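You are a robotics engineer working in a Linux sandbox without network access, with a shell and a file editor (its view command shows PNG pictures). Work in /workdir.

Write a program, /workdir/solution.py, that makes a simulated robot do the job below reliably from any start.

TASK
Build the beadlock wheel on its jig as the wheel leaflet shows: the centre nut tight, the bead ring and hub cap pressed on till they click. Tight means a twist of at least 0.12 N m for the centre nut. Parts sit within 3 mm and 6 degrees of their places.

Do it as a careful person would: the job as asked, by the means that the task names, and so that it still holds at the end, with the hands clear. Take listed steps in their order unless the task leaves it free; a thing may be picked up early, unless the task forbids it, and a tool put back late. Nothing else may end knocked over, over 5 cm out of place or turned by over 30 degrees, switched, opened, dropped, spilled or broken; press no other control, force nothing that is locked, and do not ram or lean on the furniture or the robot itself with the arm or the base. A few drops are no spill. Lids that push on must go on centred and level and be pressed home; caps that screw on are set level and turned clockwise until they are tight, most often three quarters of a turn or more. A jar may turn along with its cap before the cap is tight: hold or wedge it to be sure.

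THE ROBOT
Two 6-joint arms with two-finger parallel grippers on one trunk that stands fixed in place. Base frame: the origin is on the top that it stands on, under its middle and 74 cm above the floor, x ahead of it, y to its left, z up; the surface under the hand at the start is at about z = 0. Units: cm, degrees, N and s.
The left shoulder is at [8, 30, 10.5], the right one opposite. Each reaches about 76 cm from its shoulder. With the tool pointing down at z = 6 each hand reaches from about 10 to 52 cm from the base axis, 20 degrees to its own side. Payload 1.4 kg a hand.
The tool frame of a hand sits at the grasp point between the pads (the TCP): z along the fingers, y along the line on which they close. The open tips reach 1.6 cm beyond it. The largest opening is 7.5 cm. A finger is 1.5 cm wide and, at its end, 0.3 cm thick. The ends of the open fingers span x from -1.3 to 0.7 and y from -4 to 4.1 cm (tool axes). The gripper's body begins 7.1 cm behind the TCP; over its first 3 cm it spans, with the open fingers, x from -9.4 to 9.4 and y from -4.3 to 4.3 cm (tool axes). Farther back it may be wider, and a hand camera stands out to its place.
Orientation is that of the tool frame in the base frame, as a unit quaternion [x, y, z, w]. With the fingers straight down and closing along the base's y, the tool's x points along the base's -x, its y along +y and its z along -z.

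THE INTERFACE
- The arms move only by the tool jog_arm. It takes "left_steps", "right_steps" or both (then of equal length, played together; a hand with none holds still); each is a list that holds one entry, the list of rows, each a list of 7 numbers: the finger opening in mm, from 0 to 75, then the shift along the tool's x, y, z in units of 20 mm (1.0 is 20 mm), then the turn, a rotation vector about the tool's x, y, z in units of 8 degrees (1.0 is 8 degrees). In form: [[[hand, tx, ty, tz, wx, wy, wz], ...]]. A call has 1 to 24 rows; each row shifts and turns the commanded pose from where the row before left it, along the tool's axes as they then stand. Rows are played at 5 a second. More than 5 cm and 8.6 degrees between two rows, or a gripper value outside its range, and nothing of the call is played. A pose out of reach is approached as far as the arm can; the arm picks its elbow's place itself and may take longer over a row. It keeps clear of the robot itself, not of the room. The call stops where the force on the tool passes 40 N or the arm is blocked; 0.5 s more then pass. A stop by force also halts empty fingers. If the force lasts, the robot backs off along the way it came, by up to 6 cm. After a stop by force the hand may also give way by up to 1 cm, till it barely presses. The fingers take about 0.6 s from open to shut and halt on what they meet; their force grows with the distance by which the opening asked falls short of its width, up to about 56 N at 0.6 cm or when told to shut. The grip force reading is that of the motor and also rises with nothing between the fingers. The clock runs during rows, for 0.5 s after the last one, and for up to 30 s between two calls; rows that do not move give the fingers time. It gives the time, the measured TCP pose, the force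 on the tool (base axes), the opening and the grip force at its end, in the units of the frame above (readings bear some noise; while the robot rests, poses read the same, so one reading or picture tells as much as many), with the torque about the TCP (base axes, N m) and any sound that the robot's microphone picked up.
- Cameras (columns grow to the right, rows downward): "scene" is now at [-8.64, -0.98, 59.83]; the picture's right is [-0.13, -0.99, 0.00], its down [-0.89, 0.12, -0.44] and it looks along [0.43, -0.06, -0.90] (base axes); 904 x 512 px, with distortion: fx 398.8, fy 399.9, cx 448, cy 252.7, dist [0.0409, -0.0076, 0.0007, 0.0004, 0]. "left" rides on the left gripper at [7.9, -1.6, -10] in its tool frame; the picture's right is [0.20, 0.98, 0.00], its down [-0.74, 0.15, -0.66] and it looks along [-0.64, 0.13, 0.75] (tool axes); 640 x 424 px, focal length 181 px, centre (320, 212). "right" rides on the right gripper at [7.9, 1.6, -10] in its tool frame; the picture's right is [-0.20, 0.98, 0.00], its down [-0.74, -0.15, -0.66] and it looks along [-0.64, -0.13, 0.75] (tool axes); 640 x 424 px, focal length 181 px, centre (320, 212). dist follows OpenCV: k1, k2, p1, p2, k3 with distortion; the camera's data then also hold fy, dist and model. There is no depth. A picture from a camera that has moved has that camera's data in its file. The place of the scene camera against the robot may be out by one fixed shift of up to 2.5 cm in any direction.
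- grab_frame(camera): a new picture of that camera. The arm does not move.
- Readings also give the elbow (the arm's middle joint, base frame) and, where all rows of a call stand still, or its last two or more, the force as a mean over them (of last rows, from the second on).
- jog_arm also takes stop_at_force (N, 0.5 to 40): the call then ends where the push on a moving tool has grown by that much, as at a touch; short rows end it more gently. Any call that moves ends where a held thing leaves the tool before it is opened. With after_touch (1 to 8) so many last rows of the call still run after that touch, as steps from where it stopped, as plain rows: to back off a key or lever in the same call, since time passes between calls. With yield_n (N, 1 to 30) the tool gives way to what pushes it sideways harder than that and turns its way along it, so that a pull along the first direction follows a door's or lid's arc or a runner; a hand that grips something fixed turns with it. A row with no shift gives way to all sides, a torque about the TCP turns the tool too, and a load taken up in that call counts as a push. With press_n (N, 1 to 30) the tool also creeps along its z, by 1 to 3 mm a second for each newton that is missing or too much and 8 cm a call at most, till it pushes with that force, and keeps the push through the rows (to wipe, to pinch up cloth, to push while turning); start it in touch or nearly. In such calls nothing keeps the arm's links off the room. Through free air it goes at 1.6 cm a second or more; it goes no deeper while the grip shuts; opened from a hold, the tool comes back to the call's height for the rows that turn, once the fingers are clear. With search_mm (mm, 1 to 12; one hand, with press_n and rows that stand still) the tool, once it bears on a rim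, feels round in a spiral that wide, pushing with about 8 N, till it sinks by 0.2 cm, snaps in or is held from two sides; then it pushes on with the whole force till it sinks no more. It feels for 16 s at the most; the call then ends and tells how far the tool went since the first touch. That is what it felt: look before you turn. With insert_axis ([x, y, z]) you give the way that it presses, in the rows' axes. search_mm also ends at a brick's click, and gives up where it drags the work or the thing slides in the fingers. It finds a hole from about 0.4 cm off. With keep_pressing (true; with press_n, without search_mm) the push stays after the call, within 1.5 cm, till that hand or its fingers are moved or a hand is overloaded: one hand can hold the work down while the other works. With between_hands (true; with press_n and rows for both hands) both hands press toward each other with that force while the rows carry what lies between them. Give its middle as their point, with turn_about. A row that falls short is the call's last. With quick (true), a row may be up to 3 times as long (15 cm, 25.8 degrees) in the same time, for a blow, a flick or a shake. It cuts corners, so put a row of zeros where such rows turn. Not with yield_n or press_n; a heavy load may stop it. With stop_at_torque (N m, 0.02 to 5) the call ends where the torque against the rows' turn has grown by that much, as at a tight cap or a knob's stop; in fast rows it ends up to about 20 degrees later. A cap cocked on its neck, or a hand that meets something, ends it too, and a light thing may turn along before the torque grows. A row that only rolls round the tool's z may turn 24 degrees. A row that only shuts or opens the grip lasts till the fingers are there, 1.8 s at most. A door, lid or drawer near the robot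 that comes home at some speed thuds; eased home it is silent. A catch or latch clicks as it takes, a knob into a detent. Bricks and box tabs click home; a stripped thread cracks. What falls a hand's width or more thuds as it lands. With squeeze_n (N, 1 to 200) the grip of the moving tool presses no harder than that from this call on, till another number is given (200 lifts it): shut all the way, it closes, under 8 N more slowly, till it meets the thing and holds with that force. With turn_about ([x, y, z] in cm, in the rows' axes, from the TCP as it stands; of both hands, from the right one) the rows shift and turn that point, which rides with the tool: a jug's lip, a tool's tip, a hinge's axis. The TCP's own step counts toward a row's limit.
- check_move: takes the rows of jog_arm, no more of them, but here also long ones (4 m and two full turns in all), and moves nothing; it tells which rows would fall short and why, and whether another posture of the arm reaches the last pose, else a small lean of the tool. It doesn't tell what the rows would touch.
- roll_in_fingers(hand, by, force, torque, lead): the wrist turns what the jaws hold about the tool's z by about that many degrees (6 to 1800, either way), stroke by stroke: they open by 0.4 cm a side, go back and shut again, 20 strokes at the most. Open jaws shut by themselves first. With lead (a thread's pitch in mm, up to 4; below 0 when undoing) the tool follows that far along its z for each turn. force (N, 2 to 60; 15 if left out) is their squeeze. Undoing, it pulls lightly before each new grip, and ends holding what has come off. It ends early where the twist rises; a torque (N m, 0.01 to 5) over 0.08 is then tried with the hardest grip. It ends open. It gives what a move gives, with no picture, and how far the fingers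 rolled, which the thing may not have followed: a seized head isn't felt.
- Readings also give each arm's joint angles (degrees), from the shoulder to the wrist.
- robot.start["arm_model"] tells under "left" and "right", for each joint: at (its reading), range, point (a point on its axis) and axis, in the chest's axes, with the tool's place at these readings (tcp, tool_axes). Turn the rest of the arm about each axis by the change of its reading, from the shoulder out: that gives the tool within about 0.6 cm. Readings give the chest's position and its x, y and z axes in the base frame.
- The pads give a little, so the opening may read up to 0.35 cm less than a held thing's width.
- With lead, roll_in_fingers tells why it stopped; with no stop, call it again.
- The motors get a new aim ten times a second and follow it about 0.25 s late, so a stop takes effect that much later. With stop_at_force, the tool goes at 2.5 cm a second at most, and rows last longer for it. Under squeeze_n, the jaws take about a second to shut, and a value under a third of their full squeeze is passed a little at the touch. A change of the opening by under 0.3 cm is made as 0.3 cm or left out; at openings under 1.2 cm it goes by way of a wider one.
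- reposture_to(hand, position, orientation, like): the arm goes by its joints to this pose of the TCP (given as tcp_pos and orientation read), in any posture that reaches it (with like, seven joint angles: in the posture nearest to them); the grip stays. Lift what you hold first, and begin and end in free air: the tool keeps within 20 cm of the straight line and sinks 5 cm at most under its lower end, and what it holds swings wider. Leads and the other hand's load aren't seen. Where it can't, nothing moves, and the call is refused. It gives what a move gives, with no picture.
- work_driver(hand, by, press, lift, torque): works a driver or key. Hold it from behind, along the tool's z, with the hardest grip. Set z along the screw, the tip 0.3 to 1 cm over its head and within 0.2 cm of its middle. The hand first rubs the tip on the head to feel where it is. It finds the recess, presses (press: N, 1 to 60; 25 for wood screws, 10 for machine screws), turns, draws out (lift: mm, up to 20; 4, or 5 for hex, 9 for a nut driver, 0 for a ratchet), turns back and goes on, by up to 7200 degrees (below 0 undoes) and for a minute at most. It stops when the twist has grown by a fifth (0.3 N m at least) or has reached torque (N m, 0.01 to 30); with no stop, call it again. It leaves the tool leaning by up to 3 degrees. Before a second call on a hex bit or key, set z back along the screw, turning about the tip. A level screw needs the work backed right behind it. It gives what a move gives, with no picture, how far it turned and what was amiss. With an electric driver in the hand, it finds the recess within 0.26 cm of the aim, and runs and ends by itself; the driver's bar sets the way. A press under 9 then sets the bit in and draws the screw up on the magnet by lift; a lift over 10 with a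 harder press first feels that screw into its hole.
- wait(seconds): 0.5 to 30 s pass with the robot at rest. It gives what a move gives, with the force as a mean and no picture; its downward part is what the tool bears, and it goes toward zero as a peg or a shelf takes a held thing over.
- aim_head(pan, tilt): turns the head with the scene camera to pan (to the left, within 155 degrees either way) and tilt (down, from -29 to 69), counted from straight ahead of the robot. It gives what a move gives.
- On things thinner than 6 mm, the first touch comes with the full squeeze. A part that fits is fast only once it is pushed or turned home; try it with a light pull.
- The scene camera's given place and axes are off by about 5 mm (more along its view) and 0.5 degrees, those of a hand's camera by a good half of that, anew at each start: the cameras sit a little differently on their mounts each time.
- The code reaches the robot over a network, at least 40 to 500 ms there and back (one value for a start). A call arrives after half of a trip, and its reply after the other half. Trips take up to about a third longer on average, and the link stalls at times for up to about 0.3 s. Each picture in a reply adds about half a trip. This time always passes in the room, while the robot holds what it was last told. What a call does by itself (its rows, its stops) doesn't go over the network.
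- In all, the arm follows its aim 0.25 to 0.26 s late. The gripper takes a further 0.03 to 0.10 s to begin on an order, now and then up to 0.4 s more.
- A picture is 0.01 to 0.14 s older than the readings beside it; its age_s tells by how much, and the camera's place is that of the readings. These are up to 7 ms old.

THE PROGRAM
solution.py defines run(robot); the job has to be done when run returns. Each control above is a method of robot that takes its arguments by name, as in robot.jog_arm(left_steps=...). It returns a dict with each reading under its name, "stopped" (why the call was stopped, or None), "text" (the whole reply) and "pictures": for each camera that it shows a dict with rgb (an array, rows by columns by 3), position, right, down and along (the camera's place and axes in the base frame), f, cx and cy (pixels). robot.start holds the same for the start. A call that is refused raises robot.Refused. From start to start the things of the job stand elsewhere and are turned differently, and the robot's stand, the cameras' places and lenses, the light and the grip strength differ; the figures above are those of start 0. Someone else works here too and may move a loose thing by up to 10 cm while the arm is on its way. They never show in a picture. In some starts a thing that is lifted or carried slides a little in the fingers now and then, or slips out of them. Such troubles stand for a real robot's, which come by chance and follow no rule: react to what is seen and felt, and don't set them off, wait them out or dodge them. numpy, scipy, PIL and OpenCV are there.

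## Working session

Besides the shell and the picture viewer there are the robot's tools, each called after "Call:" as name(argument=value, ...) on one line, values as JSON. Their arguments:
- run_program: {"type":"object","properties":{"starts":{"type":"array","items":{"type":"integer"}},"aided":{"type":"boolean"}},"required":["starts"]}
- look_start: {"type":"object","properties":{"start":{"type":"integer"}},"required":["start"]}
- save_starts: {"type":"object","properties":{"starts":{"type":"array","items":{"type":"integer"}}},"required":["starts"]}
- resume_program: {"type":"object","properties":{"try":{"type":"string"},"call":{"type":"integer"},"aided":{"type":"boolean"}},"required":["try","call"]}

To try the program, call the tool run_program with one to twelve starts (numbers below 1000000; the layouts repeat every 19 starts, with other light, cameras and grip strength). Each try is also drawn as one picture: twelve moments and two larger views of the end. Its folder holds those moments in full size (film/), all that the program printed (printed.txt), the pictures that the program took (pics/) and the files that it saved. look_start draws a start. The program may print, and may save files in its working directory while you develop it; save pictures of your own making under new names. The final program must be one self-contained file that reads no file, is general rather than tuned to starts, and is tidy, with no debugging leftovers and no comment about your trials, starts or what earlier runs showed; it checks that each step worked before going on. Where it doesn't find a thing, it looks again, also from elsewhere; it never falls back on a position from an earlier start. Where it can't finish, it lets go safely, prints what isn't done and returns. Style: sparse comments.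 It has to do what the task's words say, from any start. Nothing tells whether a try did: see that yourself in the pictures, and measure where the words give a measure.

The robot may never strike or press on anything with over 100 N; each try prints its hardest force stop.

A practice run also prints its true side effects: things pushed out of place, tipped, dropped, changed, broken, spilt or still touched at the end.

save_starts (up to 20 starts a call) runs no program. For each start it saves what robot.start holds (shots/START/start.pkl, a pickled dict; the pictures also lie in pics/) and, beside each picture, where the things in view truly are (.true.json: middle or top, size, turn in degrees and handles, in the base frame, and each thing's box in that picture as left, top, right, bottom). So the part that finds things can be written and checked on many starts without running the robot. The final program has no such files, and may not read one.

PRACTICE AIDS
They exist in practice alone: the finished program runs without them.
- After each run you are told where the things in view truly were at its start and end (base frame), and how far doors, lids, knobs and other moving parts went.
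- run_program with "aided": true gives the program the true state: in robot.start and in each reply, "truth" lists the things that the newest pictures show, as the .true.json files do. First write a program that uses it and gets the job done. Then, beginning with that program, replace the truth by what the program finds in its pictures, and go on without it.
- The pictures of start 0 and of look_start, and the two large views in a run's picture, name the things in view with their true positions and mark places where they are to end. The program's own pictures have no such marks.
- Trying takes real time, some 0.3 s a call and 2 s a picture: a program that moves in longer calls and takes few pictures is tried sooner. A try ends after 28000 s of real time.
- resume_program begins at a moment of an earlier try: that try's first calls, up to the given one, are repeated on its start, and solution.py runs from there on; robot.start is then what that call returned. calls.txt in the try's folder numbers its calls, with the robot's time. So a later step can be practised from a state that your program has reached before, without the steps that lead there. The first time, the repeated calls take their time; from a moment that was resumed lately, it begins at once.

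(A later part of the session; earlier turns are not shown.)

```bash
cd /workdir && cat src/a_geometry.py src/b_vision.py
```

```text
"""Builds the beadlock wheel on its jig. Lengths are in cm, angles in degrees, in the base frame."""
import collections
import copy
import functools
import itertools
import re
from dataclasses import dataclass

import cv2
import numpy as np
from scipy.spatial import ConvexHull
from scipy.spatial.transform import Rotation

AHEAD, LEFT, UP = np.eye(3)


class Failure(Exception):
    """A step did not work."""


class Missing(Failure):
    """A part is nowhere to be seen."""


class Stopped(Failure):
    """The robot ended a move early."""


# ---------------------------------------------------------------- geometry

def norm(v):
    return np.linalg.norm(v, axis=-1)


def unit(v):
    v = np.asarray(v, float)
    return v / np.maximum(norm(v), 1e-9)[..., None]


def wrap(angle, period=360):
    return (angle + period / 2) % period - period / 2


def heading(v):
    return np.degrees(np.arctan2(v[1], v[0]))


def turn_between(a, b, axis):
    a, b = a - axis * (a @ axis), b - axis * (b @ axis)
    return np.degrees(np.arctan2(np.linalg.det([a, b, axis]), a @ b))


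def rotation(turn):
    return cv2.Rodrigues(np.radians(np.asarray(turn, float)))[0]


def frame(position=(0, 0, 0), turn=(0, 0, 0)):
    """A pose from a position and a rotation vector or matrix."""
    pose = np.eye(4)
    pose[:3, :3] = turn if np.ndim(turn) == 2 else rotation(turn)
    pose[:3, 3] = position
    return pose


def inverse(pose):
    return frame(-pose[:3, :3].T @ pose[:3, 3], pose[:3, :3].T)


def apply(pose, points):
    return np.asarray(points, float) @ pose[:3, :3].T + pose[:3, 3]


def nudged(pose, shift=(0, 0, 0), turn=(0, 0, 0)):
    """The pose shifted, and turned about its own origin, in base axes."""
    return frame(pose[:3, 3] + shift, frame(turn=turn)[:3, :3] @ pose[:3, :3])


def difference(pose, reference):
    """The shift and turn that nudge the reference into the pose."""
    turn = Rotation.from_matrix(pose[:3, :3] @ reference[:3, :3].T).as_rotvec(degrees=True)
    return pose[:3, 3] - reference[:3, 3], turn


def line(start, end, stride):
    """Poses from the start (left out) to the end, a stride apart."""
    shift, turn = difference(end, start)
    count = int(max(norm(shift) / stride, norm(turn) / 7)) + 1
    return [nudged(start, shift * k / count, turn * k / count) for k in range(1, count + 1)]


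def eased(start, poses):
    """The same way, with its last stride slowed down."""
    shift, turn = difference(([start] + poses)[-2], poses[-1])
    return poses[:-1] + [nudged(poses[-1], shift * left, turn * left) for left in (0.45, 0.15, 0)]


def tilt_of(pose):
    return np.degrees(np.arccos(np.clip(pose[2, 2], -1, 1)))


def compass(count, phase=0):
    angles = np.radians(phase + np.arange(count) * 360 / count)
    return np.stack([np.cos(angles), np.sin(angles), np.zeros(count)], axis=1)


def lattice(*ticks):
    return np.array(list(itertools.product(*ticks)), float)


def grid(reach, step):
    """Level offsets that fill a disc."""
    ticks = np.arange(-int(reach / step), int(reach / step) + 1) * step
    offsets = lattice(ticks, ticks, [0])
    return offsets[norm(offsets) <= reach + 1e-6]


class Shape:
    """A solid made of upright tubes, each (x, y, bore radius, outer radius, bottom, top)."""

    def __init__(self, *tubes):
        self.tubes = np.array(tubes, float)
        self.radius = (norm(self.tubes[:, :2]) + self.tubes[:, 3]).max()
        self.height = self.tubes[:, 5].max()
        self.skin = np.vstack([compass(int(8 + 8 * radius)) * radius + (x, y, z) for x, y, bore, outer, *ends in self.tubes
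                               for z in ends for radius in np.arange(outer, bore, -0.9)])

    def shifted(self, shift):
        x, y, z = shift
        return Shape(*self.tubes + (x, y, 0, 0, z, z))

    def distance(self, points):
        x, y, bore, outer, bottom, top = self.tubes.T
        radius = np.hypot(points[:, :1] - x, points[:, 1:2] - y)
        beside = np.maximum(radius - outer, np.where(bore > 0, bore - radius, -np.inf))
        above = np.maximum(points[:, 2:] - top, bottom - points[:, 2:])
        return np.where((beside > 0) & (above > 0), np.hypot(beside, above), np.maximum(beside, above)).min()

    def hides(self, eye, points, shrink=0.02):
        hidden = np.zeros(len(points), bool)
        rays = points - eye
        rise = np.where(np.abs(rays[:, 2]) < 1e-9, 1e-9, rays[:, 2])
        for x, y, bore, outer, bottom, top in self.tubes:
            ends = (np.array([[bottom + shrink], [top - shrink]]) - eye[2]) / rise
            first, last = np.clip(ends.min(0), 0, 1), np.clip(ends.max(0), 0, 1)
            start, flat = eye[:2] - (x, y), rays[:, :2]
            closest = np.clip(-(flat @ start) / np.maximum((flat ** 2).sum(1), 1e-9), first, last)
            near, enter, leave = (norm(start + flat * t[:, None]) for t in (closest, first, last))
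            hidden |= (last > first) & (near < outer - shrink) & (np.maximum(enter, leave) > bore + shrink)
        return hidden

    def outline(self, eye, spacing):
        """Points and tangents of the edges that can be seen from the eye."""
        points, tangents = [], []
        for x, y, bore, outer, bottom, top in self.tubes:
            for radius, z in itertools.product((outer, bore) if bore else (outer,), (bottom, top)):
                spokes = compass(max(12, int(6.3 * radius / spacing)))
                points.append(spokes * radius + (x, y, z))
                tangents.append(np.cross(UP, spokes))
            toward = eye[:2] - (x, y)
            if norm(toward) > 1.5 * outer:
                heights = np.arange(bottom + spacing, top - spacing / 2, 1.5 * spacing)
                for side in (-1, 1):
                    spoke = compass(1, heading(toward) + side * np.degrees(np.arccos(outer / norm(toward))))
                    points.append(spoke * outer + (x, y, 0) + heights[:, None] * UP)
                    tangents.append(np.tile(UP, (len(heights), 1)))
        points, tangents = np.vstack(points), np.vstack(tangents)
        seen = ~self.hides(eye, points)
        return points[seen], tangents[seen]


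class Hulls:
    """A solid made of convex pieces, each given by its corners."""

    def __init__(self, *pieces):
        self.pieces = [ConvexHull(corners) for corners in pieces]

    def hides(self, eye, points, grow=0.08):
        hidden = np.zeros(len(points), bool)
        for piece in self.pieces:
            height = piece.equations @ np.append(eye, 1) - grow
            slope = (points - eye) @ piece.equations[:, :3].T
            crossing = -height / np.where(slope == 0, 1e-9, slope)
            first = np.where(slope < 0, crossing, 0).max(1)
            hidden |= first < np.minimum(np.where(slope >= 0, crossing, 1).min(1), 1)
        return hidden

    def outline(self, eye, spacing):
        """Points and tangents of the silhouette."""
        points, tangents = [], []
        for piece in self.pieces:
            facing = piece.equations @ np.append(eye, 1) > 0
            for face, corner in np.argwhere(facing[:, None] & ~facing[piece.neighbors]):
                a, b = piece.points[np.delete(piece.simplices[face], corner)]
                count = int(norm(b - a) / spacing) + 1
                edge = a + (b - a) * (np.arange(count)[:, None] + 0.5) / count
                beside = 0.02 * unit(np.cross(b - a, a - eye))
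                beyond = [self.hides(eye, eye + 3 * (edge + side * beside - eye), 0) for side in (-1, 1)]
                points.append(edge[beyond[0] != beyond[1]])
                tangents.append(np.tile(unit(b - a), (len(points[-1]), 1)))
        return np.vstack(points), np.vstack(tangents)


# ---------------------------------------------------------------- pictures

class View:
    """A picture, the pose of its camera (right, down, along) and the solids that block its sight."""

    def __init__(self, picture, pose, blockers=()):
        rgb = np.ascontiguousarray(picture["rgb"])
        self.focal = np.array([picture["f"], picture.get("fy", picture["f"])])
        self.centre = np.array([picture["cx"], picture["cy"]]) - 0.5
        if picture.get("dist") is not None:
            lens = np.array([[self.focal[0], 0, self.centre[0]], [0, self.focal[1], self.centre[1]], [0, 0, 1]])
            rgb = cv2.undistort(rgb, lens, np.array(picture["dist"], float))
        self.image = cv2.GaussianBlur(rgb.astype(np.float32), (0, 0), 0.6)
        self.size = np.array(rgb.shape[1::-1])
        self.pose, self.blockers = pose, list(blockers)
        self.colours = self.colour_masks()

    @staticmethod
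    def reported_pose(picture):
        axes = np.array([picture["right"], picture["down"], picture["along"]], float).T
        return frame(picture["position"], Rotation.from_matrix(axes).as_matrix())

    @property
    def eye(self):
        return self.pose[:3, 3]

    def behind(self, things):
        """The same view, with these things blocking its sight as well."""
        view = copy.copy(self)
        view.blockers = self.blockers + [(thing.shape, thing.pose) for thing in things]
        return view

    def discounting(self, parts):
        """The same view, with these parts marked in their colours' masks as telling nothing."""
        view = copy.copy(self)
        view.colours = copy.deepcopy(self.colours)
        for part in parts:
            mask = view.colours[part.kind.colour]
            spots = np.argwhere(mask > 0)
            mask[tuple(spots[part.hides(self.eye, self.on_level(spots[:, ::-1], 0), -0.25)].T)] = -1
        return view

    def colour_masks(self):
        """Masks of the parts' colours, judged against the grey of the table."""
        spots = self.image[::4, ::4].reshape(-1, 3)
        greyish = spots[(spots.min(1) > 0.7 * spots.max(1)) & (spots[:, 1] >= np.median(spots[:, 1]))]
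        balanced = (self.image + 3) / (np.median(greyish, axis=0) if len(greyish) else 150)
        red, green, blue = np.moveaxis(balanced, 2, 0)
        masks = {"red": (green < 0.55 * red) & (blue > 0.6 * green),
                 "brass": (blue < 0.68 * green) & (green < 1.05 * red) & (green > 0.45 * red),
                 "blue": red < 0.72 * blue,
                 "black": (balanced.max(2) < 0.45) & (balanced.min(2) > 0.55 * balanced.max(2)),
                 "grey": (green > 0.3) & (balanced.min(2) > 0.55 * balanced.max(2))}
        return {name: mask.astype(np.float32) for name, mask in masks.items()}

    def project(self, points):
        local = (points - self.eye) @ self.pose[:3, :3]
        return local[..., :2] / np.maximum(local[..., 2:], 0.1) * self.focal + self.centre

    def on_level(self, pixels, z):
        flat = (np.asarray(pixels, float) - self.centre) / self.focal
        rays = np.concatenate([flat, np.ones_like(flat[..., :1])], axis=-1) @ self.pose[:3, :3].T
        return self.eye + rays * (z - self.eye[2]) / np.minimum(rays[..., 2:], -1e-3)

    def pixel_size(self, point):
        return max((point - self.eye) @ self.pose[:3, 2], 2.0) / self.focal[0]

    def sample(self, pixels, image=None):
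        image = self.image if image is None else image
        flat = pixels.reshape(-1, 2).astype(np.float32)
        rows = np.resize(flat, (len(flat) // 512 + 1, 512, 2))
        values = cv2.remap(image, rows, None, cv2.INTER_LINEAR, borderMode=cv2.BORDER_REPLICATE)
        return values.reshape(-1, *image.shape[2:])[:len(flat)].reshape(pixels.shape[:-1] + image.shape[2:])

    def shows(self, points):
        pixels = self.project(points)
        seen = ((pixels > 3) & (pixels < self.size - 4)).all(1)
        for solid, pose in self.blockers:
            back = inverse(pose)
            seen &= ~solid.hides(apply(back, self.eye), apply(back, points))
        return seen

    def edges(self, shape, pose, gap=2.0):
        """The shape's visible edge points in its own frame, with their pixels and normals in the picture."""
        local, tangents = shape.outline(apply(inverse(pose), self.eye), gap * self.pixel_size(pose[:3, 3]))
        seen = self.shows(apply(pose, local))
        local, tangents = local[seen], tangents[seen]
        pixels = self.project(apply(pose, local))
        along = unit(self.project(apply(pose, local + 0.01 * tangents)) - pixels)
        return local, pixels, along[:, ::-1] * (1, -1)

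    def contrast(self, pixels, normals):
        a, b = self.sample(pixels + 0.7 * normals), self.sample(pixels - 0.7 * normals)
        return norm(a - b) / np.sqrt((a + b).mean(-1) + 30)

    def agreement(self, pixels, normals):
        """From 0 to 1: how well the picture bears out these edges."""
        across, along = self.contrast(pixels, normals), self.contrast(pixels, normals[..., ::-1] * (1, -1))
        return ((across - along) / (across + along + 0.5)).mean(-1)

    def support(self, shape, pose):
        _, pixels, normals = self.edges(shape, pose, 1.5)
        return self.agreement(pixels, normals) if len(pixels) >= 8 else 0.0

    def search(self, shape, pose, offsets, toll=0.0):
        """The best of the pose's shifted copies, and its agreement less a toll on the shift."""
        local, _, normals = self.edges(shape, pose)
        if len(local) < 8:
            return pose, 0.0
        skip = len(local) // 130 + 1
        scores = self.agreement(self.project(apply(pose, local[::skip]) + offsets[:, None]), normals[::skip])
        scores = scores - toll * norm(offsets)
        return nudged(pose, offsets[scores.argmax()]), scores.max()

    def nearest_edges(self, pixels, normals, reach):
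        """How far along each normal the picture has an edge, and how sure that edge is."""
        steps = np.arange(-reach, reach + 0.01, 0.25)
        contrast = self.contrast(pixels[:, None] + normals[:, None] * steps[:, None], normals[:, None])
        contrast = cv2.GaussianBlur(contrast, (7, 1), 1.5, borderType=cv2.BORDER_REPLICATE)
        peaks = (contrast[:, 1:-1] >= contrast[:, :-2]) & (contrast[:, 1:-1] > contrast[:, 2:])
        best = (contrast[:, 1:-1] * peaks * np.exp(-1.5 * (steps[1:-1] / reach) ** 2)).argmax(1)
        rows = np.arange(len(pixels))
        before, peak, after = (contrast[rows, best + k] for k in range(3))
        fraction = np.clip((before - after) / np.minimum(before - 2 * peak + after, -1e-6) / 2, -1, 1)
        return steps[best + 1] + 0.25 * fraction, peaks[rows, best] * peak ** 2 / (peak ** 2 + 1)

    def misfit(self, shape, pose, reach):
        """The normal equations of the shift and turn that bring the shape's edges onto the picture's."""
        local, pixels, normals = self.edges(shape, pose, 1.5)
        if len(local) < 8:
            return np.zeros((6, 6)), np.zeros(6)
        misses, weights = self.nearest_edges(pixels, normals, reach)
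        weights = weights / (1 + (misses / (0.4 * reach)) ** 2) / 0.6 ** 2
        moved = [self.project(apply(nudged(pose, step[:3], step[3:]), local)) for step in np.eye(6) * 0.01]
        slopes = ((np.array(moved) - pixels) * normals).sum(-1) / 0.01
        return slopes * weights @ slopes.T, slopes @ (weights * misses)


def fit(views, shape, pose, spread, prior=None, widest=2.5):
    """The pose fitted to the edges, and its support. The spread's columns are the likely shifts and turns."""
    prior = pose if prior is None else prior
    spread = np.diag(spread) if np.ndim(spread) == 1 else spread
    amounts = np.linalg.lstsq(spread, np.concatenate(difference(pose, prior)), rcond=1e-6)[0]
    for reach in (reach for reach in (12, 9, 7, 5, 3.5, 2.5, 2.0, 1.5, 1.5, 1.25, 1.25) if reach <= widest):
        stiffness, pull = map(sum, zip(*(view.misfit(shape, pose, reach) for view in views)))
        amounts += np.linalg.solve(spread.T @ stiffness @ spread + np.eye(len(amounts)), spread.T @ pull - amounts)
        pose = nudged(prior, *(spread @ amounts).reshape(2, 3))
    return pose, np.mean([view.support(shape, pose) for view in views])
```

```bash
cd /workdir && cat src/c_arm.py src/d_parts.py
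```

```text
# ---------------------------------------------------------------- arms

FINGERTIP = 1.6
# Sections of a finger in the tool frame: z, least x, greatest x, thickness.
FINGER = np.array([(1.48, -0.55, 0.56, 0.24), (-1.37, -2.72, 0.71, 0.66), (-6.5, -4.85, 0.62, 2.9)])
HAND_BODY = np.vstack([lattice(np.linspace(-9.4, 2.9, 8), np.linspace(-4.3, 4.3, 6), (-7.1, -10)),
                       lattice((6, 8.5, 11), (-4, -1.3, 1.3, 4), (-8.3, -12.5)),
                       compass(12) * 5 + (-4.4, 0, -16), compass(12) * 8 + (-4.4, 0, -22)])


def tool_turn(yaw, pitch=0):
    """The fingers point down, tipped forward by the pitch; the camera looks along the yaw."""
    return rotation(yaw * UP) @ rotation(-pitch * LEFT) @ np.diag([-1.0, 1, -1])


def finger_pieces(gap):
    return [[(x, side * (gap / 2 + y), z) for z, *xs, thickness in sections for x in xs for y in (0, thickness)]
            for sections in (FINGER[:2], FINGER[1:]) for side in (-1, 1)]


def hand_solid(gap):
    half = max(gap / 2 + 3, 5)
    return Hulls(*finger_pieces(gap), lattice((-9.4, 2.9), (-half, half), (-25, -6.5)))


@functools.lru_cache
def hand_skin(gap):
    points = [HAND_BODY]
    for z in (FINGERTIP, 1.2, 0.8, 0.3, -0.4, -1.3, -2.3, -3.5, -5, -6.5):
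        back, front, thickness = (np.interp(-z, -FINGER[:, 0], column) for column in FINGER.T[1:])
        points += [lattice(np.linspace(back, front, 5), (gap / 2, gap / 2 + thickness), [z]) * (1, side, 1)
                   for side in (-1, 1)]
    return np.vstack(points)


class Kinematics:
    JOINTS = [0, 1, 3, 4, 5, 6]

    def __init__(self, model, chest):
        self.zero = np.array(model["at"])[self.JOINTS]
        self.limits = np.array(model["range"])[self.JOINTS]
        self.points = apply(chest, model["point"])[self.JOINTS]
        self.axes = unit(model["axis"])[self.JOINTS] @ chest[:3, :3].T
        self.tool = chest @ frame(model["tcp"], Rotation.from_matrix(np.transpose(model["tool_axes"])).as_matrix())
        along = np.linalg.lstsq(self.axes[4:].T, self.points[5] - self.points[4], rcond=None)[0]
        self.wrist = self.points[5] - along[1] * self.axes[5]
        self.base = self.points[0] * (1, 1, 0)

    def chain(self, joints):
        """The tool's pose, and a point on each joint's axis and that axis."""
        carry, points, axes = np.eye(4), [], []
        for point, axis, angle in zip(self.points, self.axes, joints - self.zero):
            points.append(apply(carry, point))
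            axes.append(carry[:3, :3] @ axis)
            turn = rotation(axis * angle)
            carry = carry @ frame(point - turn @ point, turn)
        return carry @ self.tool, np.array(points), np.array(axes)

    def pose(self, joints):
        return self.chain(joints)[0]

    def solve(self, pose):
        """Joint angles for the pose, elbow up; the elbow comes out straight where the pose is too far."""
        points, axes, hinge = self.points, self.axes, self.axes[1]
        carry = pose @ inverse(self.tool)
        wrist = apply(carry, self.wrist) - points[0]
        swing = turn_between(np.cross(hinge, UP), wrist, axes[0])
        back = rotation(-swing * axes[0])
        wrist, turn = back @ wrist + points[0], back @ carry[:3, :3]
        last = turn @ axes[5]
        fifth = unit(np.cross(hinge, last)) * np.sign(np.linalg.det([hinge, axes[5], axes[4]]))
        pitch = turn_between(axes[4], fifth, hinge)
        pitched = rotation(pitch * hinge)
        lean = turn_between(pitched @ axes[5], last, fifth)
        roll = turn_between(rotation(lean * fifth) @ pitched @ self.tool[:3, 0], turn @ self.tool[:3, 0], last)
        span = wrist - pitched @ (self.wrist - points[3]) - points[1]
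        upper, fore = points[2] - points[1], points[3] - points[2]
        cosine = (span @ span - upper @ upper - fore @ fore) / (2 * norm(upper) * norm(fore))
        elbow = np.degrees(np.arccos(np.clip(cosine, -1, 1))) - turn_between(upper, fore, hinge)
        shoulder = turn_between(upper + rotation(elbow * hinge) @ fore, span, hinge)
        return wrap(self.zero + (swing, shoulder, elbow, pitch - shoulder - elbow, lean, roll))

    def blend(self, readings, pose):
        """The joint angles that best suit both their own coarse readings and the tool's."""
        joints = np.array(readings)[self.JOINTS]
        tool, points, axes = self.chain(joints)
        trust = np.repeat([1.9, 0.6], 3)
        slopes = np.hstack([np.radians(np.cross(axes, tool[:3, 3] - points)), axes]) * trust
        misses = np.concatenate(difference(pose, tool)) * trust
        return joints + np.linalg.solve(slopes @ slopes.T + np.eye(6), slopes @ misses)

    def margin(self, joints):
        return min((joints - self.limits[:, 0]).min(), (self.limits[:, 1] - joints).min())

    def gravity(self, joints):
        """Roughly the torque of the links' weight on each joint, in N m."""
        tool, points, axes = self.chain(joints)
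        centres = np.array([points[0], points[1:3].mean(0), points[2:4].mean(0), *points[4:], apply(tool, (-3, 0, -8))])
        weights = np.triu(np.tile([0, 1.4, 1.0, 0.45, 0.4, 0.8], (6, 1))) * 0.0981
        levers = weights @ centres - weights.sum(1)[:, None] * points
        return (np.cross(levers, -UP) * axes).sum(1)


class Arm:
    """Moves one arm in true poses: its errors and its joints' friction are allowed for."""

    # Joint offsets, sag per N m, and the camera's shift and turn on its mount.
    USUAL_ERRORS = np.array([0, 0, 0, 0, 0, 0, 0, 0.03, 0.17, 0.2, 0.35, 0, 0, 0, 0, 0, 0, 0])
    ERROR_SPREAD = np.array([1, 1, 1, 2.5, 2.5, 2.5, 0.01, 0.02, 0.07, 0.1, 0.15, 0.01, 0.04, 0.04, 0.05, 0.2, 0.2, 0.2])
    BACKLASH = np.array([0.12, 0, 0, 0, 0.03, 0.04])
    DEAD_BAND = np.array([0.14, 0.25, 0.25, 0.25, 0.18, 0.2])
    STIFFNESS = np.radians([80, 80, 80, 10, 10, 10])

    def __init__(self, robot, side):
        self.robot, self.side, start = robot, side, robot.start
        chest = frame(start["chest position"], Rotation.from_matrix(np.transpose(start["chest axes"])).as_matrix())
        self.kinematics = Kinematics(start["arm_model"][side], chest)
        self.base = self.kinematics.base
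        self.errors, self.stance = self.USUAL_ERRORS, frame()
        self.slack, self.sounds = np.zeros(6), []
        self.joints = self.aim = self.kinematics.zero
        self.read(start)
        self.aim = self.joints
        self.mount = inverse(self.kinematics.pose(self.joints)) @ View.reported_pose(start["pictures"][side])
        self.opening = 7.5
        self.load = self.grip = None

    def read(self, reply):
        turn = Rotation.from_quat(reply[self.side + "_orientation"]).as_matrix()
        joints = self.kinematics.blend(reply[self.side + "_joint angles"], frame(reply[self.side + "_tcp_pos"], turn))
        self.slack = np.clip(self.slack - (joints - self.joints), -self.BACKLASH, self.BACKLASH)
        self.joints = joints
        self.gap = reply[self.side + "_finger_gap"]
        self.force = np.array(reply[self.side + "_wrist_force"])
        self.torque = np.array(reply[self.side + "_ft_torque"])
        self.sounds += re.findall("[a-z]+", str(reply.get("heard") or ""))
        self.reply = reply  #dbg

    def bent(self, joints, errors):
        return joints + errors[:6] + errors[6:12] * self.kinematics.gravity(joints)

    def pose_at(self, joints):
        return self.stance @ self.kinematics.pose(self.bent(joints, self.errors))

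    def camera_on_tool(self, errors):
        return frame(errors[12:15], errors[15:]) @ self.mount

    @property
    def pose(self):
        return self.pose_at(self.joints + self.slack)

    def solve(self, pose):
        """What the joints read when the tool truly is at the pose."""
        true = self.kinematics.solve(inverse(self.stance) @ pose)
        guess = true - self.errors[:6]
        return guess + true - self.bent(guess, self.errors)

    def margin(self, pose):
        return self.kinematics.margin(self.solve(pose))

    def snapshot(self):
        return self.robot.grab_frame(camera=self.side)["pictures"][self.side], self.joints + self.slack, self.gap

    def view(self, picture, joints, gap):
        tool = self.pose_at(joints)
        return View(picture, tool @ self.camera_on_tool(self.errors), [(hand_solid(gap), tool)])

    def look(self):
        return keep(self, self.view(*self.snapshot()))  #dbg
        return self.view(*self.snapshot())

    def row(self, start, end):
        shift, turn = difference(inverse(start) @ end, np.eye(4))
        return [float(self.opening * 10), *(shift / 2).tolist(), *(turn / 8).tolist()]

    def rows(self, aims):
        poses = [self.kinematics.pose(self.aim)]
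        for aim in aims:
            poses += line(poses[-1], self.kinematics.pose(aim), 4.5)
        return list(map(self.row, poses, poses[1:]))

    def may_go(self, start, goal):
        """Whether the robot, which keeps clear of itself, would let the tool go from the start to the goal."""
        poses = [self.kinematics.pose(joints) for joints in (self.aim, self.solve(start), self.solve(goal))]
        answer = self.robot.check_move(**{self.side + "_steps": [list(map(self.row, poses, poses[1:]))]})
        note('  check', answer["text"][:200])  #dbg
        return not re.search(r"no clear posture|short: row 2", answer["text"])

    def play(self, aims, **options):
        """Commands these joint angles one after the other."""
        if min(map(self.kinematics.margin, aims)) < -1.9:
            raise Failure(f"a move is out of the {self.side} arm's reach")
        aims = np.clip(aims, *(self.kinematics.limits + (0.3, -0.3)).T)
        rows = self.rows(aims)
        for first in range(0, len(rows), 24):
            try:
                reply = self.robot.jog_arm(**{self.side + "_steps": [rows[first:first + 24]]}, **options)
            except self.robot.Refused as refusal:
                raise Failure(f"a move was refused: {refusal}") from refusal
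            self.read(reply)
            trouble = reply["stopped"] or next((key for key in reply if "out of reach" in key), None)
            if trouble:
                self.aim = self.joints
                note('STOP', trouble, self.pose[:3, 3], self.force, self.torque, self.gap)  #dbg
                raise Stopped(trouble)
        self.aim = aims[-1]
        trace(self, len(rows), options)  #dbg

    def follow(self, poses, free=True, **options):
        """Leads each joint by its dead band. A move through free air also shows how far the command has drifted."""
        aims, aim, last = [], self.aim, self.joints + self.slack
        for pose in poses:
            joints = self.solve(pose)
            sense = np.sign(joints - last) * (np.abs(joints - last) > 0.08)
            aim = np.where(sense, joints + sense * (self.DEAD_BAND + self.BACKLASH), aim)
            last = np.where(sense, joints, last)
            aims.append(aim)
        moved = aim != self.aim
        self.play(aims + [aim], **options)
        drift = self.joints + self.slack - last
        if free and np.abs(drift).max() > 1.2 and norm(self.force) < 4:
            note('RESYNC', drift, self.force)  #dbg
            self.aim = self.aim + drift
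            self.move(poses[-1], free=False)
        elif free:
            self.aim = self.aim + 0.5 * moved * np.clip(drift, -0.8, 0.8)

    def move(self, goal, stride=1.0, **options):
        self.follow(eased(self.pose, line(self.pose, goal, stride)), **options)

    def settle(self, goal, tolerance=0.06, sway=0.3):
        """The joints stick over short ways, so each try takes a run-up."""
        for _ in range(4):
            miss = difference(self.pose, goal)[0]
            note('  settle', miss * 10, difference(self.pose, goal)[1])  #dbg
            if norm(miss * (1, 1, 0.3)) < tolerance and norm(difference(self.pose, goal)[1]) < 0.7:
                break
            across = unit(np.cross(goal[:3, 3] - self.base, UP))
            aside = sway * np.sign(miss @ across) * (abs(miss @ across) > 0.6 * tolerance)
            start = nudged(goal, 0.7 * UP + aside * across)
            self.follow(line(self.pose, start, 1.5) + [start] + eased(start, line(start, goal, 0.4)))

    def set_fingers(self, opening, **options):
        """First takes the lead off the joints, which would creep meanwhile."""
        self.play([self.joints])
        self.opening = min(opening, 7.5)
        self.play([self.aim] * 2, **options)

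    def press(self, pose, force):
        """Pushes straight down with the fingertips, which rest on something at about this pose."""
        joints = self.solve(pose)
        tool, points, axes = self.kinematics.chain(joints)
        torques = np.cross(axes, apply(tool, FINGERTIP * UP) - points) @ -UP * force / 100
        aim = joints + torques / self.STIFFNESS
        self.play([*np.linspace(self.aim, aim, 4)[1:], aim])


# ---------------------------------------------------------------- the wheel's parts

SCREWS = lattice((-3.4, 3.4), (-4.4, 4.4), [0.88])
POCKETS = compass(4, 45) * 1.49
JIG = Shape((0, 0, 0, 2.5, 0.8, 2.2), *[(x, y, 0, 0.37, 0.8, z) for x, y, z in SCREWS])
JIG_PLATE = Shape((0, 0, 0, 5.2, 0, 0.8), *[(x, y, 0, 0.9, 0, z) for x, y, z in SCREWS])


@dataclass(eq=False)
class Kind:
    name: str
    colour: str
    shape: Shape
    rim: tuple = ()         # radius and height of its clearest circle
    seat: float = 0         # height of its foot on the jig
    sink: float = 0         # how much lower it goes when it is fastened
    entry: float = 0        # how far above its seat it meets the first close fit
    width: float = 0        # as the fingers read it
    tips: float = 0         # height of the fingertips over its foot
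    offset: tuple = (0, 0)  # of the fingers from its axis, along the tool's x and y
    period: float = 0       # the turn after which it looks the same, unless it is round
    squeeze: float = 25
    count: int = 1

    @property
    def small(self):
        return self.shape.radius < 1.5

    def righted(self, pose):
        """The same pose, counted right way up if both ends of the part are alike."""
        if pose[2, 2] < 0 and self in (WEIGHT, INNER, TYRE):
            return pose @ frame(self.shape.height * UP, 180 * AHEAD)
        return pose


REAR = Kind("rear rim half", "grey",
            Shape((0, 0, 0, 3, 0, 0.25), (0, 0, 2.23, 2.37, 0.25, 1.7), (0, 0, 0, 0.38, 1.7, 6.6),
                  (0, 0, 0, 2.3, 0.2, 0.7), *[(x, y, 0.65, 0.8, 0.7, 1.7) for x, y, _ in POCKETS]),
            rim=(2.3, 1.7), seat=2.2, entry=0.45, width=4.74, tips=0.5, period=90)
WEIGHT = Kind("brass weight", "brass", Shape((0, 0, 0, 0.6, 0.05, 2.15)),
              rim=(0.58, 2.2), seat=2.9, entry=1.0, width=1.1, tips=1.2, count=4)
INNER = Kind("inner ring", "blue", Shape((0, 0, 2.45, 2.65, 0, 2.6)),
             rim=(2.55, 2.6), seat=2.5, entry=1.45, width=5.3, tips=1.0)
TYRE = Kind("tyre", "black", Shape((0, 0, 3, 6, 0, 4), (0, 0, 2.75, 3.1, 0.3, 3.7)),
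            rim=(5.7, 4), seat=2.5, entry=2.6, width=3.4, tips=2.8, offset=(0.35, 4.3), squeeze=42)
FRONT = Kind("front rim half", "black",
             Shape((0, 0, 2.2, 2.95, 1.4, 1.6), (0, 0, 2.2, 2.38, 0, 1.45), (0, 0, 0.47, 1, 0, 2)),
             rim=(2.95, 1.5), seat=5.1, entry=3.7, width=1.9, tips=1.1, period=60)
BEAD = Kind("bead ring", "red", Shape((0, 0, 2.03, 2.85, 0.3, 0.8), (0, 0, 2.03, 2.17, 0, 0.35)),
            rim=(2.8, 0.85), seat=6.74, sink=0.12, entry=0.3, width=5.7, tips=0.3)
NUT = Kind("centre nut", "brass", Shape((0, 0, 0.4, 1, 0.2, 1), (0, 0, 0.4, 0.85, 0, 0.3)),
           rim=(0.98, 1), seat=7.8, sink=0.7, entry=1.0, width=2.0, tips=0.25)
CAP = Kind("hub cap", "red", Shape((0, 0, 0, 0.75, 0, 1.1)),
           rim=(0.73, 1.1), seat=8.25, entry=0.55, width=1.4, tips=0.25)
KINDS = REAR, WEIGHT, INNER, TYRE, FRONT, BEAD, NUT, CAP
THUMB_NUT = Kind("gearbox's thumb nut", "red", Shape((0, 0, 0.25, 0.9, 0, 1.2)))


@dataclass(eq=False)
class Thing:
    shape: Shape
    pose: np.ndarray

    @property
    def place(self):
        return self.pose[:3, 3]

    @property
    def middle(self):
        return apply(self.pose, self.shape.height / 2 * UP)

    @property
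    def skin(self):
        return apply(self.pose, self.shape.skin)

    def distance(self, points):
        return self.shape.distance(apply(inverse(self.pose), points))

    def hides(self, eye, points, shrink=0.02):
        back = inverse(self.pose)
        return self.shape.hides(apply(back, eye), apply(back, points), shrink)


class Part(Thing):
    def __init__(self, kind, pose):
        super().__init__(kind.shape, pose)
        self.kind, self.lost, self.tried = kind, False, []

    def lose(self, why):
        self.lost = True
        return Failure(f"the {self.kind.name} {why}")


def turned_about_middle(kind, pose, turn):
    middle = frame(kind.shape.height / 2 * UP)
    return nudged(pose @ middle, turn=turn) @ inverse(middle)


def laid_flat(kind, pose):
    """The nearest pose in which the part rests on the table."""
    pose = turned_about_middle(kind, pose, wrap(tilt_of(pose), 90) * unit(np.cross(pose[:3, 2], UP)))
    return kind.righted(nudged(pose, -min(Part(kind, pose).skin[:, 2].min(), pose[2, 3]) * UP))


# ---------------------------------------------------------------- finding the parts

def colour_overlap(view, kind, pose):
    """From 0 to 1: how well the patch of the part's colour matches its silhouette."""
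    middle = apply(pose, kind.shape.height / 2 * UP)
    reach = 1.2 * np.hypot(kind.shape.radius, kind.shape.height / 2)
    across = np.linalg.svd([middle - view.eye])[2][::-1]
    points = middle + grid(reach, reach / 12) @ across
    mask = view.sample(view.project(points), view.colours[kind.colour])
    telling = view.shows(points) & (mask >= 0)
    inside, coloured = Part(kind, pose).hides(view.eye, 2 * points[telling] - view.eye), mask[telling] > 0.5
    either = inside if kind.colour in ("grey", "black") else inside | coloured
    return (inside & coloured).sum() / max(either.sum(), 60)


def likeness(view, kind, pose, by_colour=1.0):
    return view.support(kind.shape, pose) * (1 - by_colour + by_colour * colour_overlap(view, kind, pose))


def match(view, kind, pose, reach, turns=(0,)):
    """The pose near the given one, at its level, where the part best fits the picture."""
    step = max(view.pixel_size(pose[:3, 3]), reach / 14)
    found = [view.search(kind.shape, pose @ frame(turn=turn * UP), grid(reach, step), 0.03) for turn in turns]
    pose = max(found, key=lambda pair: pair[1])[0]
    return view.search(kind.shape, pose, grid(step, step / 3))[0]


def refit(view, kind, expected, offsets, spread):
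    """The part's pose and its likeness, if it is as expected or has moved by one of the offsets."""
    moved, _ = view.search(kind.shape, expected, offsets, 0.06)
    poses = [fit([view], kind.shape, start, spread)[0] for start in (expected, moved)]
    if not kind.small:
        poses.append(fit([view], kind.shape, moved, [0.3, 0.3, 0.3, 5, 5, 5], widest=9)[0])
    scores = [likeness(view, kind, pose, 1 if rank else 0.65) - 0.025 * rank for rank, pose in enumerate(poses)]
    best = np.argmax(scores) if max(scores) > 1.35 * scores[0] else 0
    return poses[best], scores[best]


def any_turn(kind):
    return np.arange(0, 90, 10) if kind is REAR else (0,)


def circle_places(view, kind, middle, level):
    """Places where the picture has a circle of the part's size and colour."""
    step = 0.16
    radius, z = kind.rim
    xs, ys = np.arange(-4, middle[0] + 28, step), middle[1] + np.arange(-46, 40, step)
    points = np.stack(np.meshgrid(xs, ys, level + z, indexing="ij"), axis=-1)[:, :, 0]
    pixels = view.project(points)
    inside = ((pixels > 2) & (pixels < view.size - 3)).all(-1)
    shade = view.sample(pixels, np.sqrt(view.image.min(2) + 10))
    slope = cv2.Sobel(shade, -1, 0, 1) + 1j * cv2.Sobel(shade, -1, 1, 0)
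    edges = inside * slope ** 2 / (np.abs(slope) ** 2 + 4)
    ticks = np.arange(-int(radius / step) - 2, int(radius / step) + 3) * step
    spokes = ticks[:, None] + 1j * ticks
    ring = np.exp(-((np.abs(spokes) - radius) / step) ** 2).astype(np.float32)
    kernel = ring * np.exp(2j * np.angle(spokes)) / ring.sum()
    response = cv2.filter2D(edges.real, -1, kernel.real) + cv2.filter2D(edges.imag, -1, kernel.imag)
    band = ((np.abs(spokes) < radius) & (np.abs(spokes) > radius - 0.5)).astype(np.float32)
    response = (response + 0.1) * cv2.filter2D(inside * view.sample(pixels, view.colours[kind.colour]), -1, band / band.sum())
    peaks = (response == cv2.dilate(response, np.ones((11, 11)))) & (response > 0.06)
    return points[peaks][np.argsort(-response[peaks])[:4]] - z * UP


def blob_places(view, kind, middle, level):
    """Places where the picture has a patch of about the part's size and colour."""
    _, _, stats, centres = cv2.connectedComponentsWithStats((view.colours[kind.colour] > 0).astype(np.uint8))
    places = view.on_level(centres[1:], level + kind.shape.height / 2) * (1, 1, 0) + level * UP
    least, most = (0.6, 9) if kind.small else (6, 32)
    return [place for place, area in zip(places, stats[1:, cv2.CC_STAT_AREA])
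            if area > 12 and least < area * view.pixel_size(place) ** 2 < most and norm(place - middle) < 60]


def likely_places(view, kind, middle, level=0):
    finders = [blob_places] if kind.small else [circle_places] + [blob_places] * (kind is INNER)
    return [place for find in finders for place in find(view, kind, middle, level)]


def is_thumb_nut(view, pose):
    """The gearbox's thumb nuts look much like the hub cap."""
    nut = match(view, THUMB_NUT, frame(Part(CAP, pose).middle * (1, 1, 0)), 0.8)
    return likeness(view, THUMB_NUT, nut) > likeness(view, CAP, pose)


def sightings(view, kind, middle):
    """Upright poses in which the picture may show the part, each with its likeness."""
    found = []
    for place in likely_places(view, kind, middle):
        pose = match(view, kind, frame(place), 0.5, any_turn(kind))
        score = likeness(view, kind, pose)
        if score > 0.12 and not (kind is CAP and is_thumb_nut(view, pose)):
            found.append((pose, score))
    return found


def tally(views, kind, middle):
    """The poses on which several pictures agree, each with its support."""
    groups = []
    for view in views:
        for pose, score in sightings(view, kind, middle):
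            weight = score ** 2 / view.pixel_size(pose[:3, 3])
            group = next((group for group in groups if norm(group[0][0][:3, 3] - pose[:3, 3]) < 1), None)
            if group is None:
                groups.append([(pose, score, weight, view)])
            elif group[-1][3] is not view:
                group.append((pose, score, weight, view))
    agreed = []
    for group in groups:
        poses, scores, weights, _ = zip(*group)
        if len(group) > 1:
            place = np.average([pose[:3, 3] for pose in poses], axis=0, weights=weights)
            support = np.mean(sorted(scores)[-3:]) * len(group) / (len(group) + 1)
            agreed.append((frame(place, poses[np.argmax(weights)][:3, :3]), support))
    return agreed


def spaced(poses, gap):
    kept = []
    for pose in poses:
        if all(norm(pose[:3, 3] - other[:3, 3]) > gap for other in kept):
            kept.append(pose)
    return kept


def locate(views, kind, guesses):
    """The poses near these guesses, at any tilt, in which the pictures show the part, each with its likeness."""
    def promise(pose):
        return sum(colour_overlap(view, kind, pose) * (0.1 + view.search(kind.shape, pose, grid(0.6, 0.12))[1])
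                   for view in views)

    def mean_likeness(pose):
        return np.mean(sorted(likeness(view, kind, pose) for view in views)[-3:])

    def tipped(start, turns):
        for tip in (0 * UP, *turns):
            pose = turned_about_middle(kind, start, tip)
            pose, _ = fit(views, kind.shape, pose, [0.6, 0.6, 0.6, 12, 12, 12], widest=5 if kind.small else 12)
            pose = max((pose @ frame(turn=turn * UP) for turn in any_turn(kind)), key=mean_likeness)
            flat, _ = fit(views, kind.shape, laid_flat(kind, pose), [0.2, 0.2, 0, 0, 0, 8], widest=2)
            yield kind.righted(pose), 0.85 * mean_likeness(pose)
            yield flat, mean_likeness(flat)

    leaning, lying = compass(6) * 25, compass(12)[:6] * 90
    tips = {WEIGHT: lying, NUT: lying, CAP: [*lying, *-lying, 180 * AHEAD], INNER: [*leaning, *lying]}.get(kind, leaning)
    found = []
    for guess in spaced(sorted(spaced(guesses, 0.4), key=promise, reverse=True), 1.4)[:4]:
        found += tipped(guess, tips)
    for phase in (30, 0) if found and not kind.small else ():
        best, score = max(found, key=lambda entry: entry[1])
        if score < 0.25:
            found += tipped(best, compass(6, phase) * 20)
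    return found


def spoke_turn(view, pose):
    """The front half's pose, turned so that its x axis runs between two spokes."""
    spokes = compass(72)
    points = apply(pose, (spokes * np.linspace(1.2, 2.1, 7)[:, None, None] + 0.9 * UP).reshape(-1, 3))
    seen = view.behind([Thing(FRONT.shape, pose)]).shows(points)
    shade = np.log(view.sample(view.project(points)).mean(1) + 10)
    wave = np.tile(np.exp(6j * np.radians(heading(spokes.T))), 7)
    phase = np.angle(((shade - np.average(shade, weights=seen + 1e-9)) * seen) @ wave, deg=True)
    return pose @ frame(turn=phase / 6 * UP)


def pinpoint(view, kind, pose, reach):
    """The part's exact pose on the table from a close picture, and its likeness."""
    pose = match(view, kind, pose, reach, any_turn(kind))
    pose, _ = fit([view], kind.shape, pose, [0.15, 0.15, 0, 0, 0, 5 * (kind is REAR)])
    return spoke_turn(view, pose) if kind is FRONT else pose, likeness(view, kind, pose, 0.65)
```

```bash
cd /workdir && cat src/e_room.py src/f_calibration.py
```

```text
# ---------------------------------------------------------------- moving about

HEAD_POST = Shape((0, 0, 0, 5, 0, 4.8), (0, 0, 0, 4.2, 0, 9), (-1, 0, 0, 3.5, 0, 60))
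SHOULDER = Shape((0, 0, 0, 5.5, 0, 14))
CLUTTER = 8.0   # how high things may stand where nobody has looked
FLANK = 44.0    # how far beside the jig a hand may go to look; a wall may stand beyond
BERTH = 5.5     # a hand that comes closer to the robot itself may be held back


class Room:
    """Knows what stands where, and takes the arms round it. One arm works while the other rests."""

    def __init__(self, arms):
        self.arms, self.things, self.surveyed = arms, [], None
        trunk = np.vstack([HEAD_POST.tubes] + [SHOULDER.shifted(arm.base).tubes for arm in arms])
        self.body = {arm: Shape(*trunk, *self.limbs(other, other.solve(self.rest(other)), 4.5).tubes)
                     for arm, other in zip(arms, arms[::-1])}

    @property
    def clicks(self):
        """How many parts have been heard to snap home, and not to pop off again."""
        return max(sum(arm.sounds.count("snap") - arm.sounds.count("pop") for arm in self.arms), 0)

    def ground(self, points):
        """How high unknown things may stand. Beyond the far end of the surveyed patch leans the leaflet."""
        if self.surveyed is None:
            return np.full(len(points), CLUTTER)
        low, high = self.surveyed
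        aside = np.maximum(low[1] - points[:, 1], points[:, 1] - high[1])
        return np.maximum(np.clip(2 * aside, 0, CLUTTER), 1.4 * (points[:, 0] - high[0]))

    @staticmethod
    def rest(arm):
        return frame(arm.base + (18, 0, 20), tool_turn(0, 15))

    @staticmethod
    def limbs(arm, joints, radius):
        """The room that the arm takes up."""
        tool, points, _ = arm.kinematics.chain(joints)
        spine = [*points[1:4], *apply(tool, [(-4.4, 0, -12), (5, 0, -10), (0, 0, -4)])]
        beads = np.vstack([np.linspace(a, b, 5) for a, b in zip(spine, spine[1:])])
        return Shape(*[(x, y, 0, radius, z - radius, z + radius) for x, y, z in beads])

    @staticmethod
    def skin(arm):
        """Points all over the hand and its load, in the tool's frame."""
        points = hand_skin(round(max(arm.gap, arm.opening), 1))
        return points if arm.load is None else np.vstack([points, apply(arm.grip, arm.load.shape.skin)])

    def elbow_room(self, points, skip):
        """How far the points keep from the things on the table."""
        ground = self.ground(points)
        gaps = [np.where(ground > 0, points[:, 2] - ground, np.inf).min()]
        for thing in self.things:
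            if thing not in skip and norm(points - thing.place).min() < thing.shape.radius + thing.shape.height + 8:
                gaps.append(thing.distance(points))
        return min(gaps)

    def clearance(self, arm, pose):
        """How far the hand and its load would keep from the table and the things on it."""
        points = apply(pose, self.skin(arm))
        return min(points[:, 2].min(), self.elbow_room(points, [arm.load]))

    def leeway(self, arm, pose):
        """How far the hand, its load and the forearm would keep from the rest of the robot."""
        forearm = np.linspace(arm.base + 25 * UP, apply(pose, (-4.4, 0, -20)), 16)
        return min(self.body[arm].distance(apply(pose, self.skin(arm))), HEAD_POST.distance(forearm) - 4)

    def sidestep(self, arm, pose):
        """The pose moved out to give the rest of the robot a wide berth."""
        for _ in range(3):
            if (lack := BERTH - self.leeway(arm, pose)) < 0.2:
                break
            pose = max((nudged(pose, lack * way) for way in compass(16)),
                       key=lambda moved: self.leeway(arm, moved) - max(3 - arm.margin(moved), 0))
        return pose

    def allows(self, arm, pose):
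        if (aside := self.sidestep(arm, pose)) is pose:
            return True
        self.make_way(arm)
        return arm.may_go(aside, nudged(pose, 0.3 * unit(difference(pose, aside)[0])))

    @staticmethod
    def raised(arm, pose, z):
        """The pose at another height, tipped outward as far as the arm needs, with its load over the same spot."""
        across = unit(np.cross(pose[:3, 3] - arm.base, UP))
        needed = np.clip(arm.margin(pose) - 0.01, 1.2, 2.5)
        lever = pose[:3, :3] @ (FINGERTIP * UP if arm.load is None else arm.grip[:3, 3])
        for pitch in range(0, 70, 2):
            swing = (rotation(pitch * across) @ lever - lever) * (1, 1, 0)
            tipped = nudged(pose, (z - pose[2, 3]) * UP - swing, pitch * across)
            if arm.margin(tipped) > needed:
                return tipped
        raise Failure(f"the {arm.side} arm has no way there")

    def clear_height(self, arm, pose, margin=1.5):
        z = pose[2, 3]
        while (lack := margin - self.clearance(arm, self.raised(arm, pose, z))) > 0:
            z += max(lack, 0.4)
            if z > 45:
                raise Failure(f"the {arm.side} arm's way is blocked")
        return z

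    def column(self, arm, pose, top):
        """Poses straight above the given one, from the bottom up."""
        heights = [z for z in pose[2, 3] + np.cumsum(np.minimum(0.5 + 0.3 * np.arange(40), 2)) if z < top - 0.2]
        return [self.raised(arm, pose, z) for z in heights]

    def rise(self, arm):
        top = self.clear_height(arm, arm.pose)
        arm.follow(eased(arm.pose, self.column(arm, arm.pose, top) + [self.raised(arm, arm.pose, top)]))

    def slide(self, arm, goal):
        """Straight down to a pose under the tool."""
        arm.follow(eased(arm.pose, self.column(arm, goal, arm.pose[2, 3])[::-1] + [goal]))

    def travel(self, arm, goal):
        """Straight up, across just high enough to clear everything, and straight down."""
        def sweep(a, b):
            ends = arm.solve(a), arm.solve(b)
            count = np.ceil(max(norm(difference(b, a)[0]) / 2, np.abs(ends[1] - ends[0]).max() / 6))
            return [arm.pose_at(joints) for joints in np.linspace(*ends, int(count) + 1)[1:]]

        start = arm.pose
        out, back = self.sidestep(arm, start), self.sidestep(arm, goal)
        poses = [start, *sweep(start, out), *(self.sidestep(arm, pose) for pose in sweep(out, back)), *sweep(back, goal)]
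        heights = [self.clear_height(arm, pose) for pose in poses]
        heights = np.array([max(heights[max(k - 1, 0):k + 2]) for k in range(len(poses))])
        heights = np.minimum(np.maximum.accumulate(heights), np.maximum.accumulate(heights[::-1])[::-1])
        way = self.column(arm, start, heights[0]) + [self.raised(arm, pose, z) for pose, z in zip(poses, heights)]
        arm.follow(eased(start, eased(start, way) + self.column(arm, goal, heights[-1])[::-1] + [goal]))

    def parked(self, arm):
        return norm(difference(arm.pose, self.rest(arm))[0]) < 4

    def park(self, arm):
        if not self.parked(arm):
            self.travel(arm, self.rest(arm))

    def make_way(self, arm):
        for other in self.arms:
            if other is not arm:
                self.park(other)


# ---------------------------------------------------------------- finding the jig, and calibrating on it

def find_disc(view):
    """Where the jig's green disc stands, or None."""
    red, green, blue = np.moveaxis(view.image, 2, 0)
    mask = (green > 1.15 * red) & (green > 1.3 * blue) & (green > 25)
    _, _, stats, centres = cv2.connectedComponentsWithStats(mask.astype(np.uint8))
    for area, centre in sorted(zip(stats[1:, cv2.CC_STAT_AREA], centres[1:].tolist()), reverse=True)[:3]:
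        place = view.on_level(centre, 1.7)
        if area > 60 and 7 < area * view.pixel_size(place) ** 2 < 45:
            return place * (1, 1, 0)
    return None


def find_screws(view, jig, reach=1.0):
    """The pixels of the jig's screws that show, by their numbers."""
    half = int(reach / 0.05)
    ticks = np.arange(-half - 11, half + 12) * 0.05
    patch = lattice(ticks, ticks, [0]).reshape(len(ticks), len(ticks), 3)
    template = cv2.GaussianBlur((norm(patch) > 0.37).astype(np.float32)[half:-half, half:-half], (0, 0), 1)
    found = {}
    for number, screw in enumerate(apply(jig, SCREWS)):
        match = cv2.matchTemplate(view.sample(view.project(screw + patch)).mean(2), template, cv2.TM_CCOEFF_NORMED)
        i, j = np.unravel_index(match.argmax(), match.shape)
        if match[i, j] > 0.8 and 0 < min(i, j) and max(i, j) < 2 * half:
            peak = [(a - c) / (2 * (a - 2 * b + c)) for a, b, c in (match[i - 1:i + 2, j], match[i, j - 1:j + 2])]
            spot = screw + 0.05 * np.array([i - half + peak[0], j - half + peak[1], 0])
            if view.shows(spot + compass(8) * 0.45).all():
                found[number] = view.project(spot)
    return found


def find_jig(view):
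    place = find_disc(view)
    if place is None:
        return None
    poses = [view.search(JIG, frame(place, yaw * UP), grid(0.8, 0.1)) for yaw in range(-90, 90, 3)]
    pose, score = max(poses, key=lambda found: found[1])
    return pose if score > 0.2 else None


def calibrate_mount(arm, pictures):
    """Sets the camera's place on the hand by the outline of the open fingers."""
    backdrop = np.sort([picture["rgb"] for picture in pictures], axis=0)[len(pictures) // 2:].mean(0)
    view = View(dict(pictures[0], rgb=backdrop), arm.mount, [(Hulls(lattice((-9, 3), (-9, 9), (-9, -4))), frame())])
    pieces = finger_pieces(arm.gap)
    tries = [view.search(Hulls(*pieces[:2]), frame(depth * unit(view.eye)), grid(1.2, 0.06))
             for depth in np.arange(-0.75, 0.8, 0.3)]
    pose, _ = max(tries, key=lambda found: found[1])
    pose, score = fit([view], Hulls(*pieces), pose, [0.3, 0.3, 0.3, 0.1, 0.1, 0.1], frame())
    note('mount', arm.side, *difference(pose, frame()), score)  #dbg
    tile(view, [(Hulls(*pieces), pose)], 'mount')  #dbg
    if score > 0.3:
        arm.mount = inverse(pose) @ arm.mount


class Calibration:
    """Fits the arms' errors and the jig's pose to the pixels of its screws."""

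    def __init__(self, arms, jig):
        self.arms, self.jig, self.guess = arms, jig, jig.pose
        self.prior = np.concatenate([np.zeros(6)] + [Arm.USUAL_ERRORS] * len(arms))
        self.spread = np.concatenate([[1.5, 1.5, 0.2, 1, 1, 3]] + [Arm.ERROR_SPREAD] * len(arms))
        self.values = self.prior.copy()
        self.sightings = []

    def jig_pose(self, values):
        return nudged(self.guess, values[:3], values[3:6])

    def add(self, arm, snapshot):
        view = arm.view(*snapshot)
        place = find_disc(view)
        screws = {} if place is None else find_screws(view, frame(place, self.jig.pose[:3, :3]))
        if len(screws) >= 2:
            self.sightings.append((arm, snapshot[1], view, screws))
            self.fit()
        return len(screws) >= 2

    def linearise(self, arm, joints, view, screws):
        def pixels(values):
            view.pose = arm.kinematics.pose(arm.bent(joints, values[6:])) @ arm.camera_on_tool(values[6:])
            return view.project(apply(self.jig_pose(values), SCREWS[list(screws)])).ravel()

        size = len(arm.errors)
        columns = np.r_[:6, 6 + size * self.arms.index(arm) + np.arange(size)]
        values = self.values[columns]
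        expected = pixels(values)
        slopes = np.array([pixels(values + step) - expected for step in np.eye(len(values)) * 1e-3]).T / 1e-3
        noise = 0.12 ** 2 * np.eye(len(expected)) + 0.06 ** 2 * slopes[:, 6:12] @ slopes[:, 6:12].T
        whiten = np.linalg.inv(np.linalg.cholesky(noise))
        return columns, whiten @ slopes, whiten @ (np.ravel(list(screws.values())) - expected)

    def fit(self):
        for tolerance in (1e3, 10, 3):
            stiffness, pull = np.diag(self.spread ** -2.0), (self.prior - self.values) / self.spread ** 2
            rms = []  #dbg
            for sighting in self.sightings:
                columns, slopes, misses = self.linearise(*sighting)
                weight = 1 / (1 + (misses ** 2).mean() / tolerance ** 2)
                rms.append(np.sqrt((misses ** 2).mean()))  #dbg
                stiffness[np.ix_(columns, columns)] += weight * slopes.T @ slopes
                pull[columns] += weight * slopes.T @ misses
            self.values += np.linalg.solve(stiffness, pull)
        self.rms, self.stiffness = np.array(rms), stiffness  #dbg
        seen = self.jig_pose(self.values)
        self.jig.pose = frame(seen[:3, 3] * (1, 1, 0), heading(seen[:, 0]) * UP)
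        for arm, errors in zip(self.arms, self.values[6:].reshape(len(self.arms), -1)):
            arm.errors, arm.stance = errors.copy(), self.jig.pose @ inverse(seen)
```

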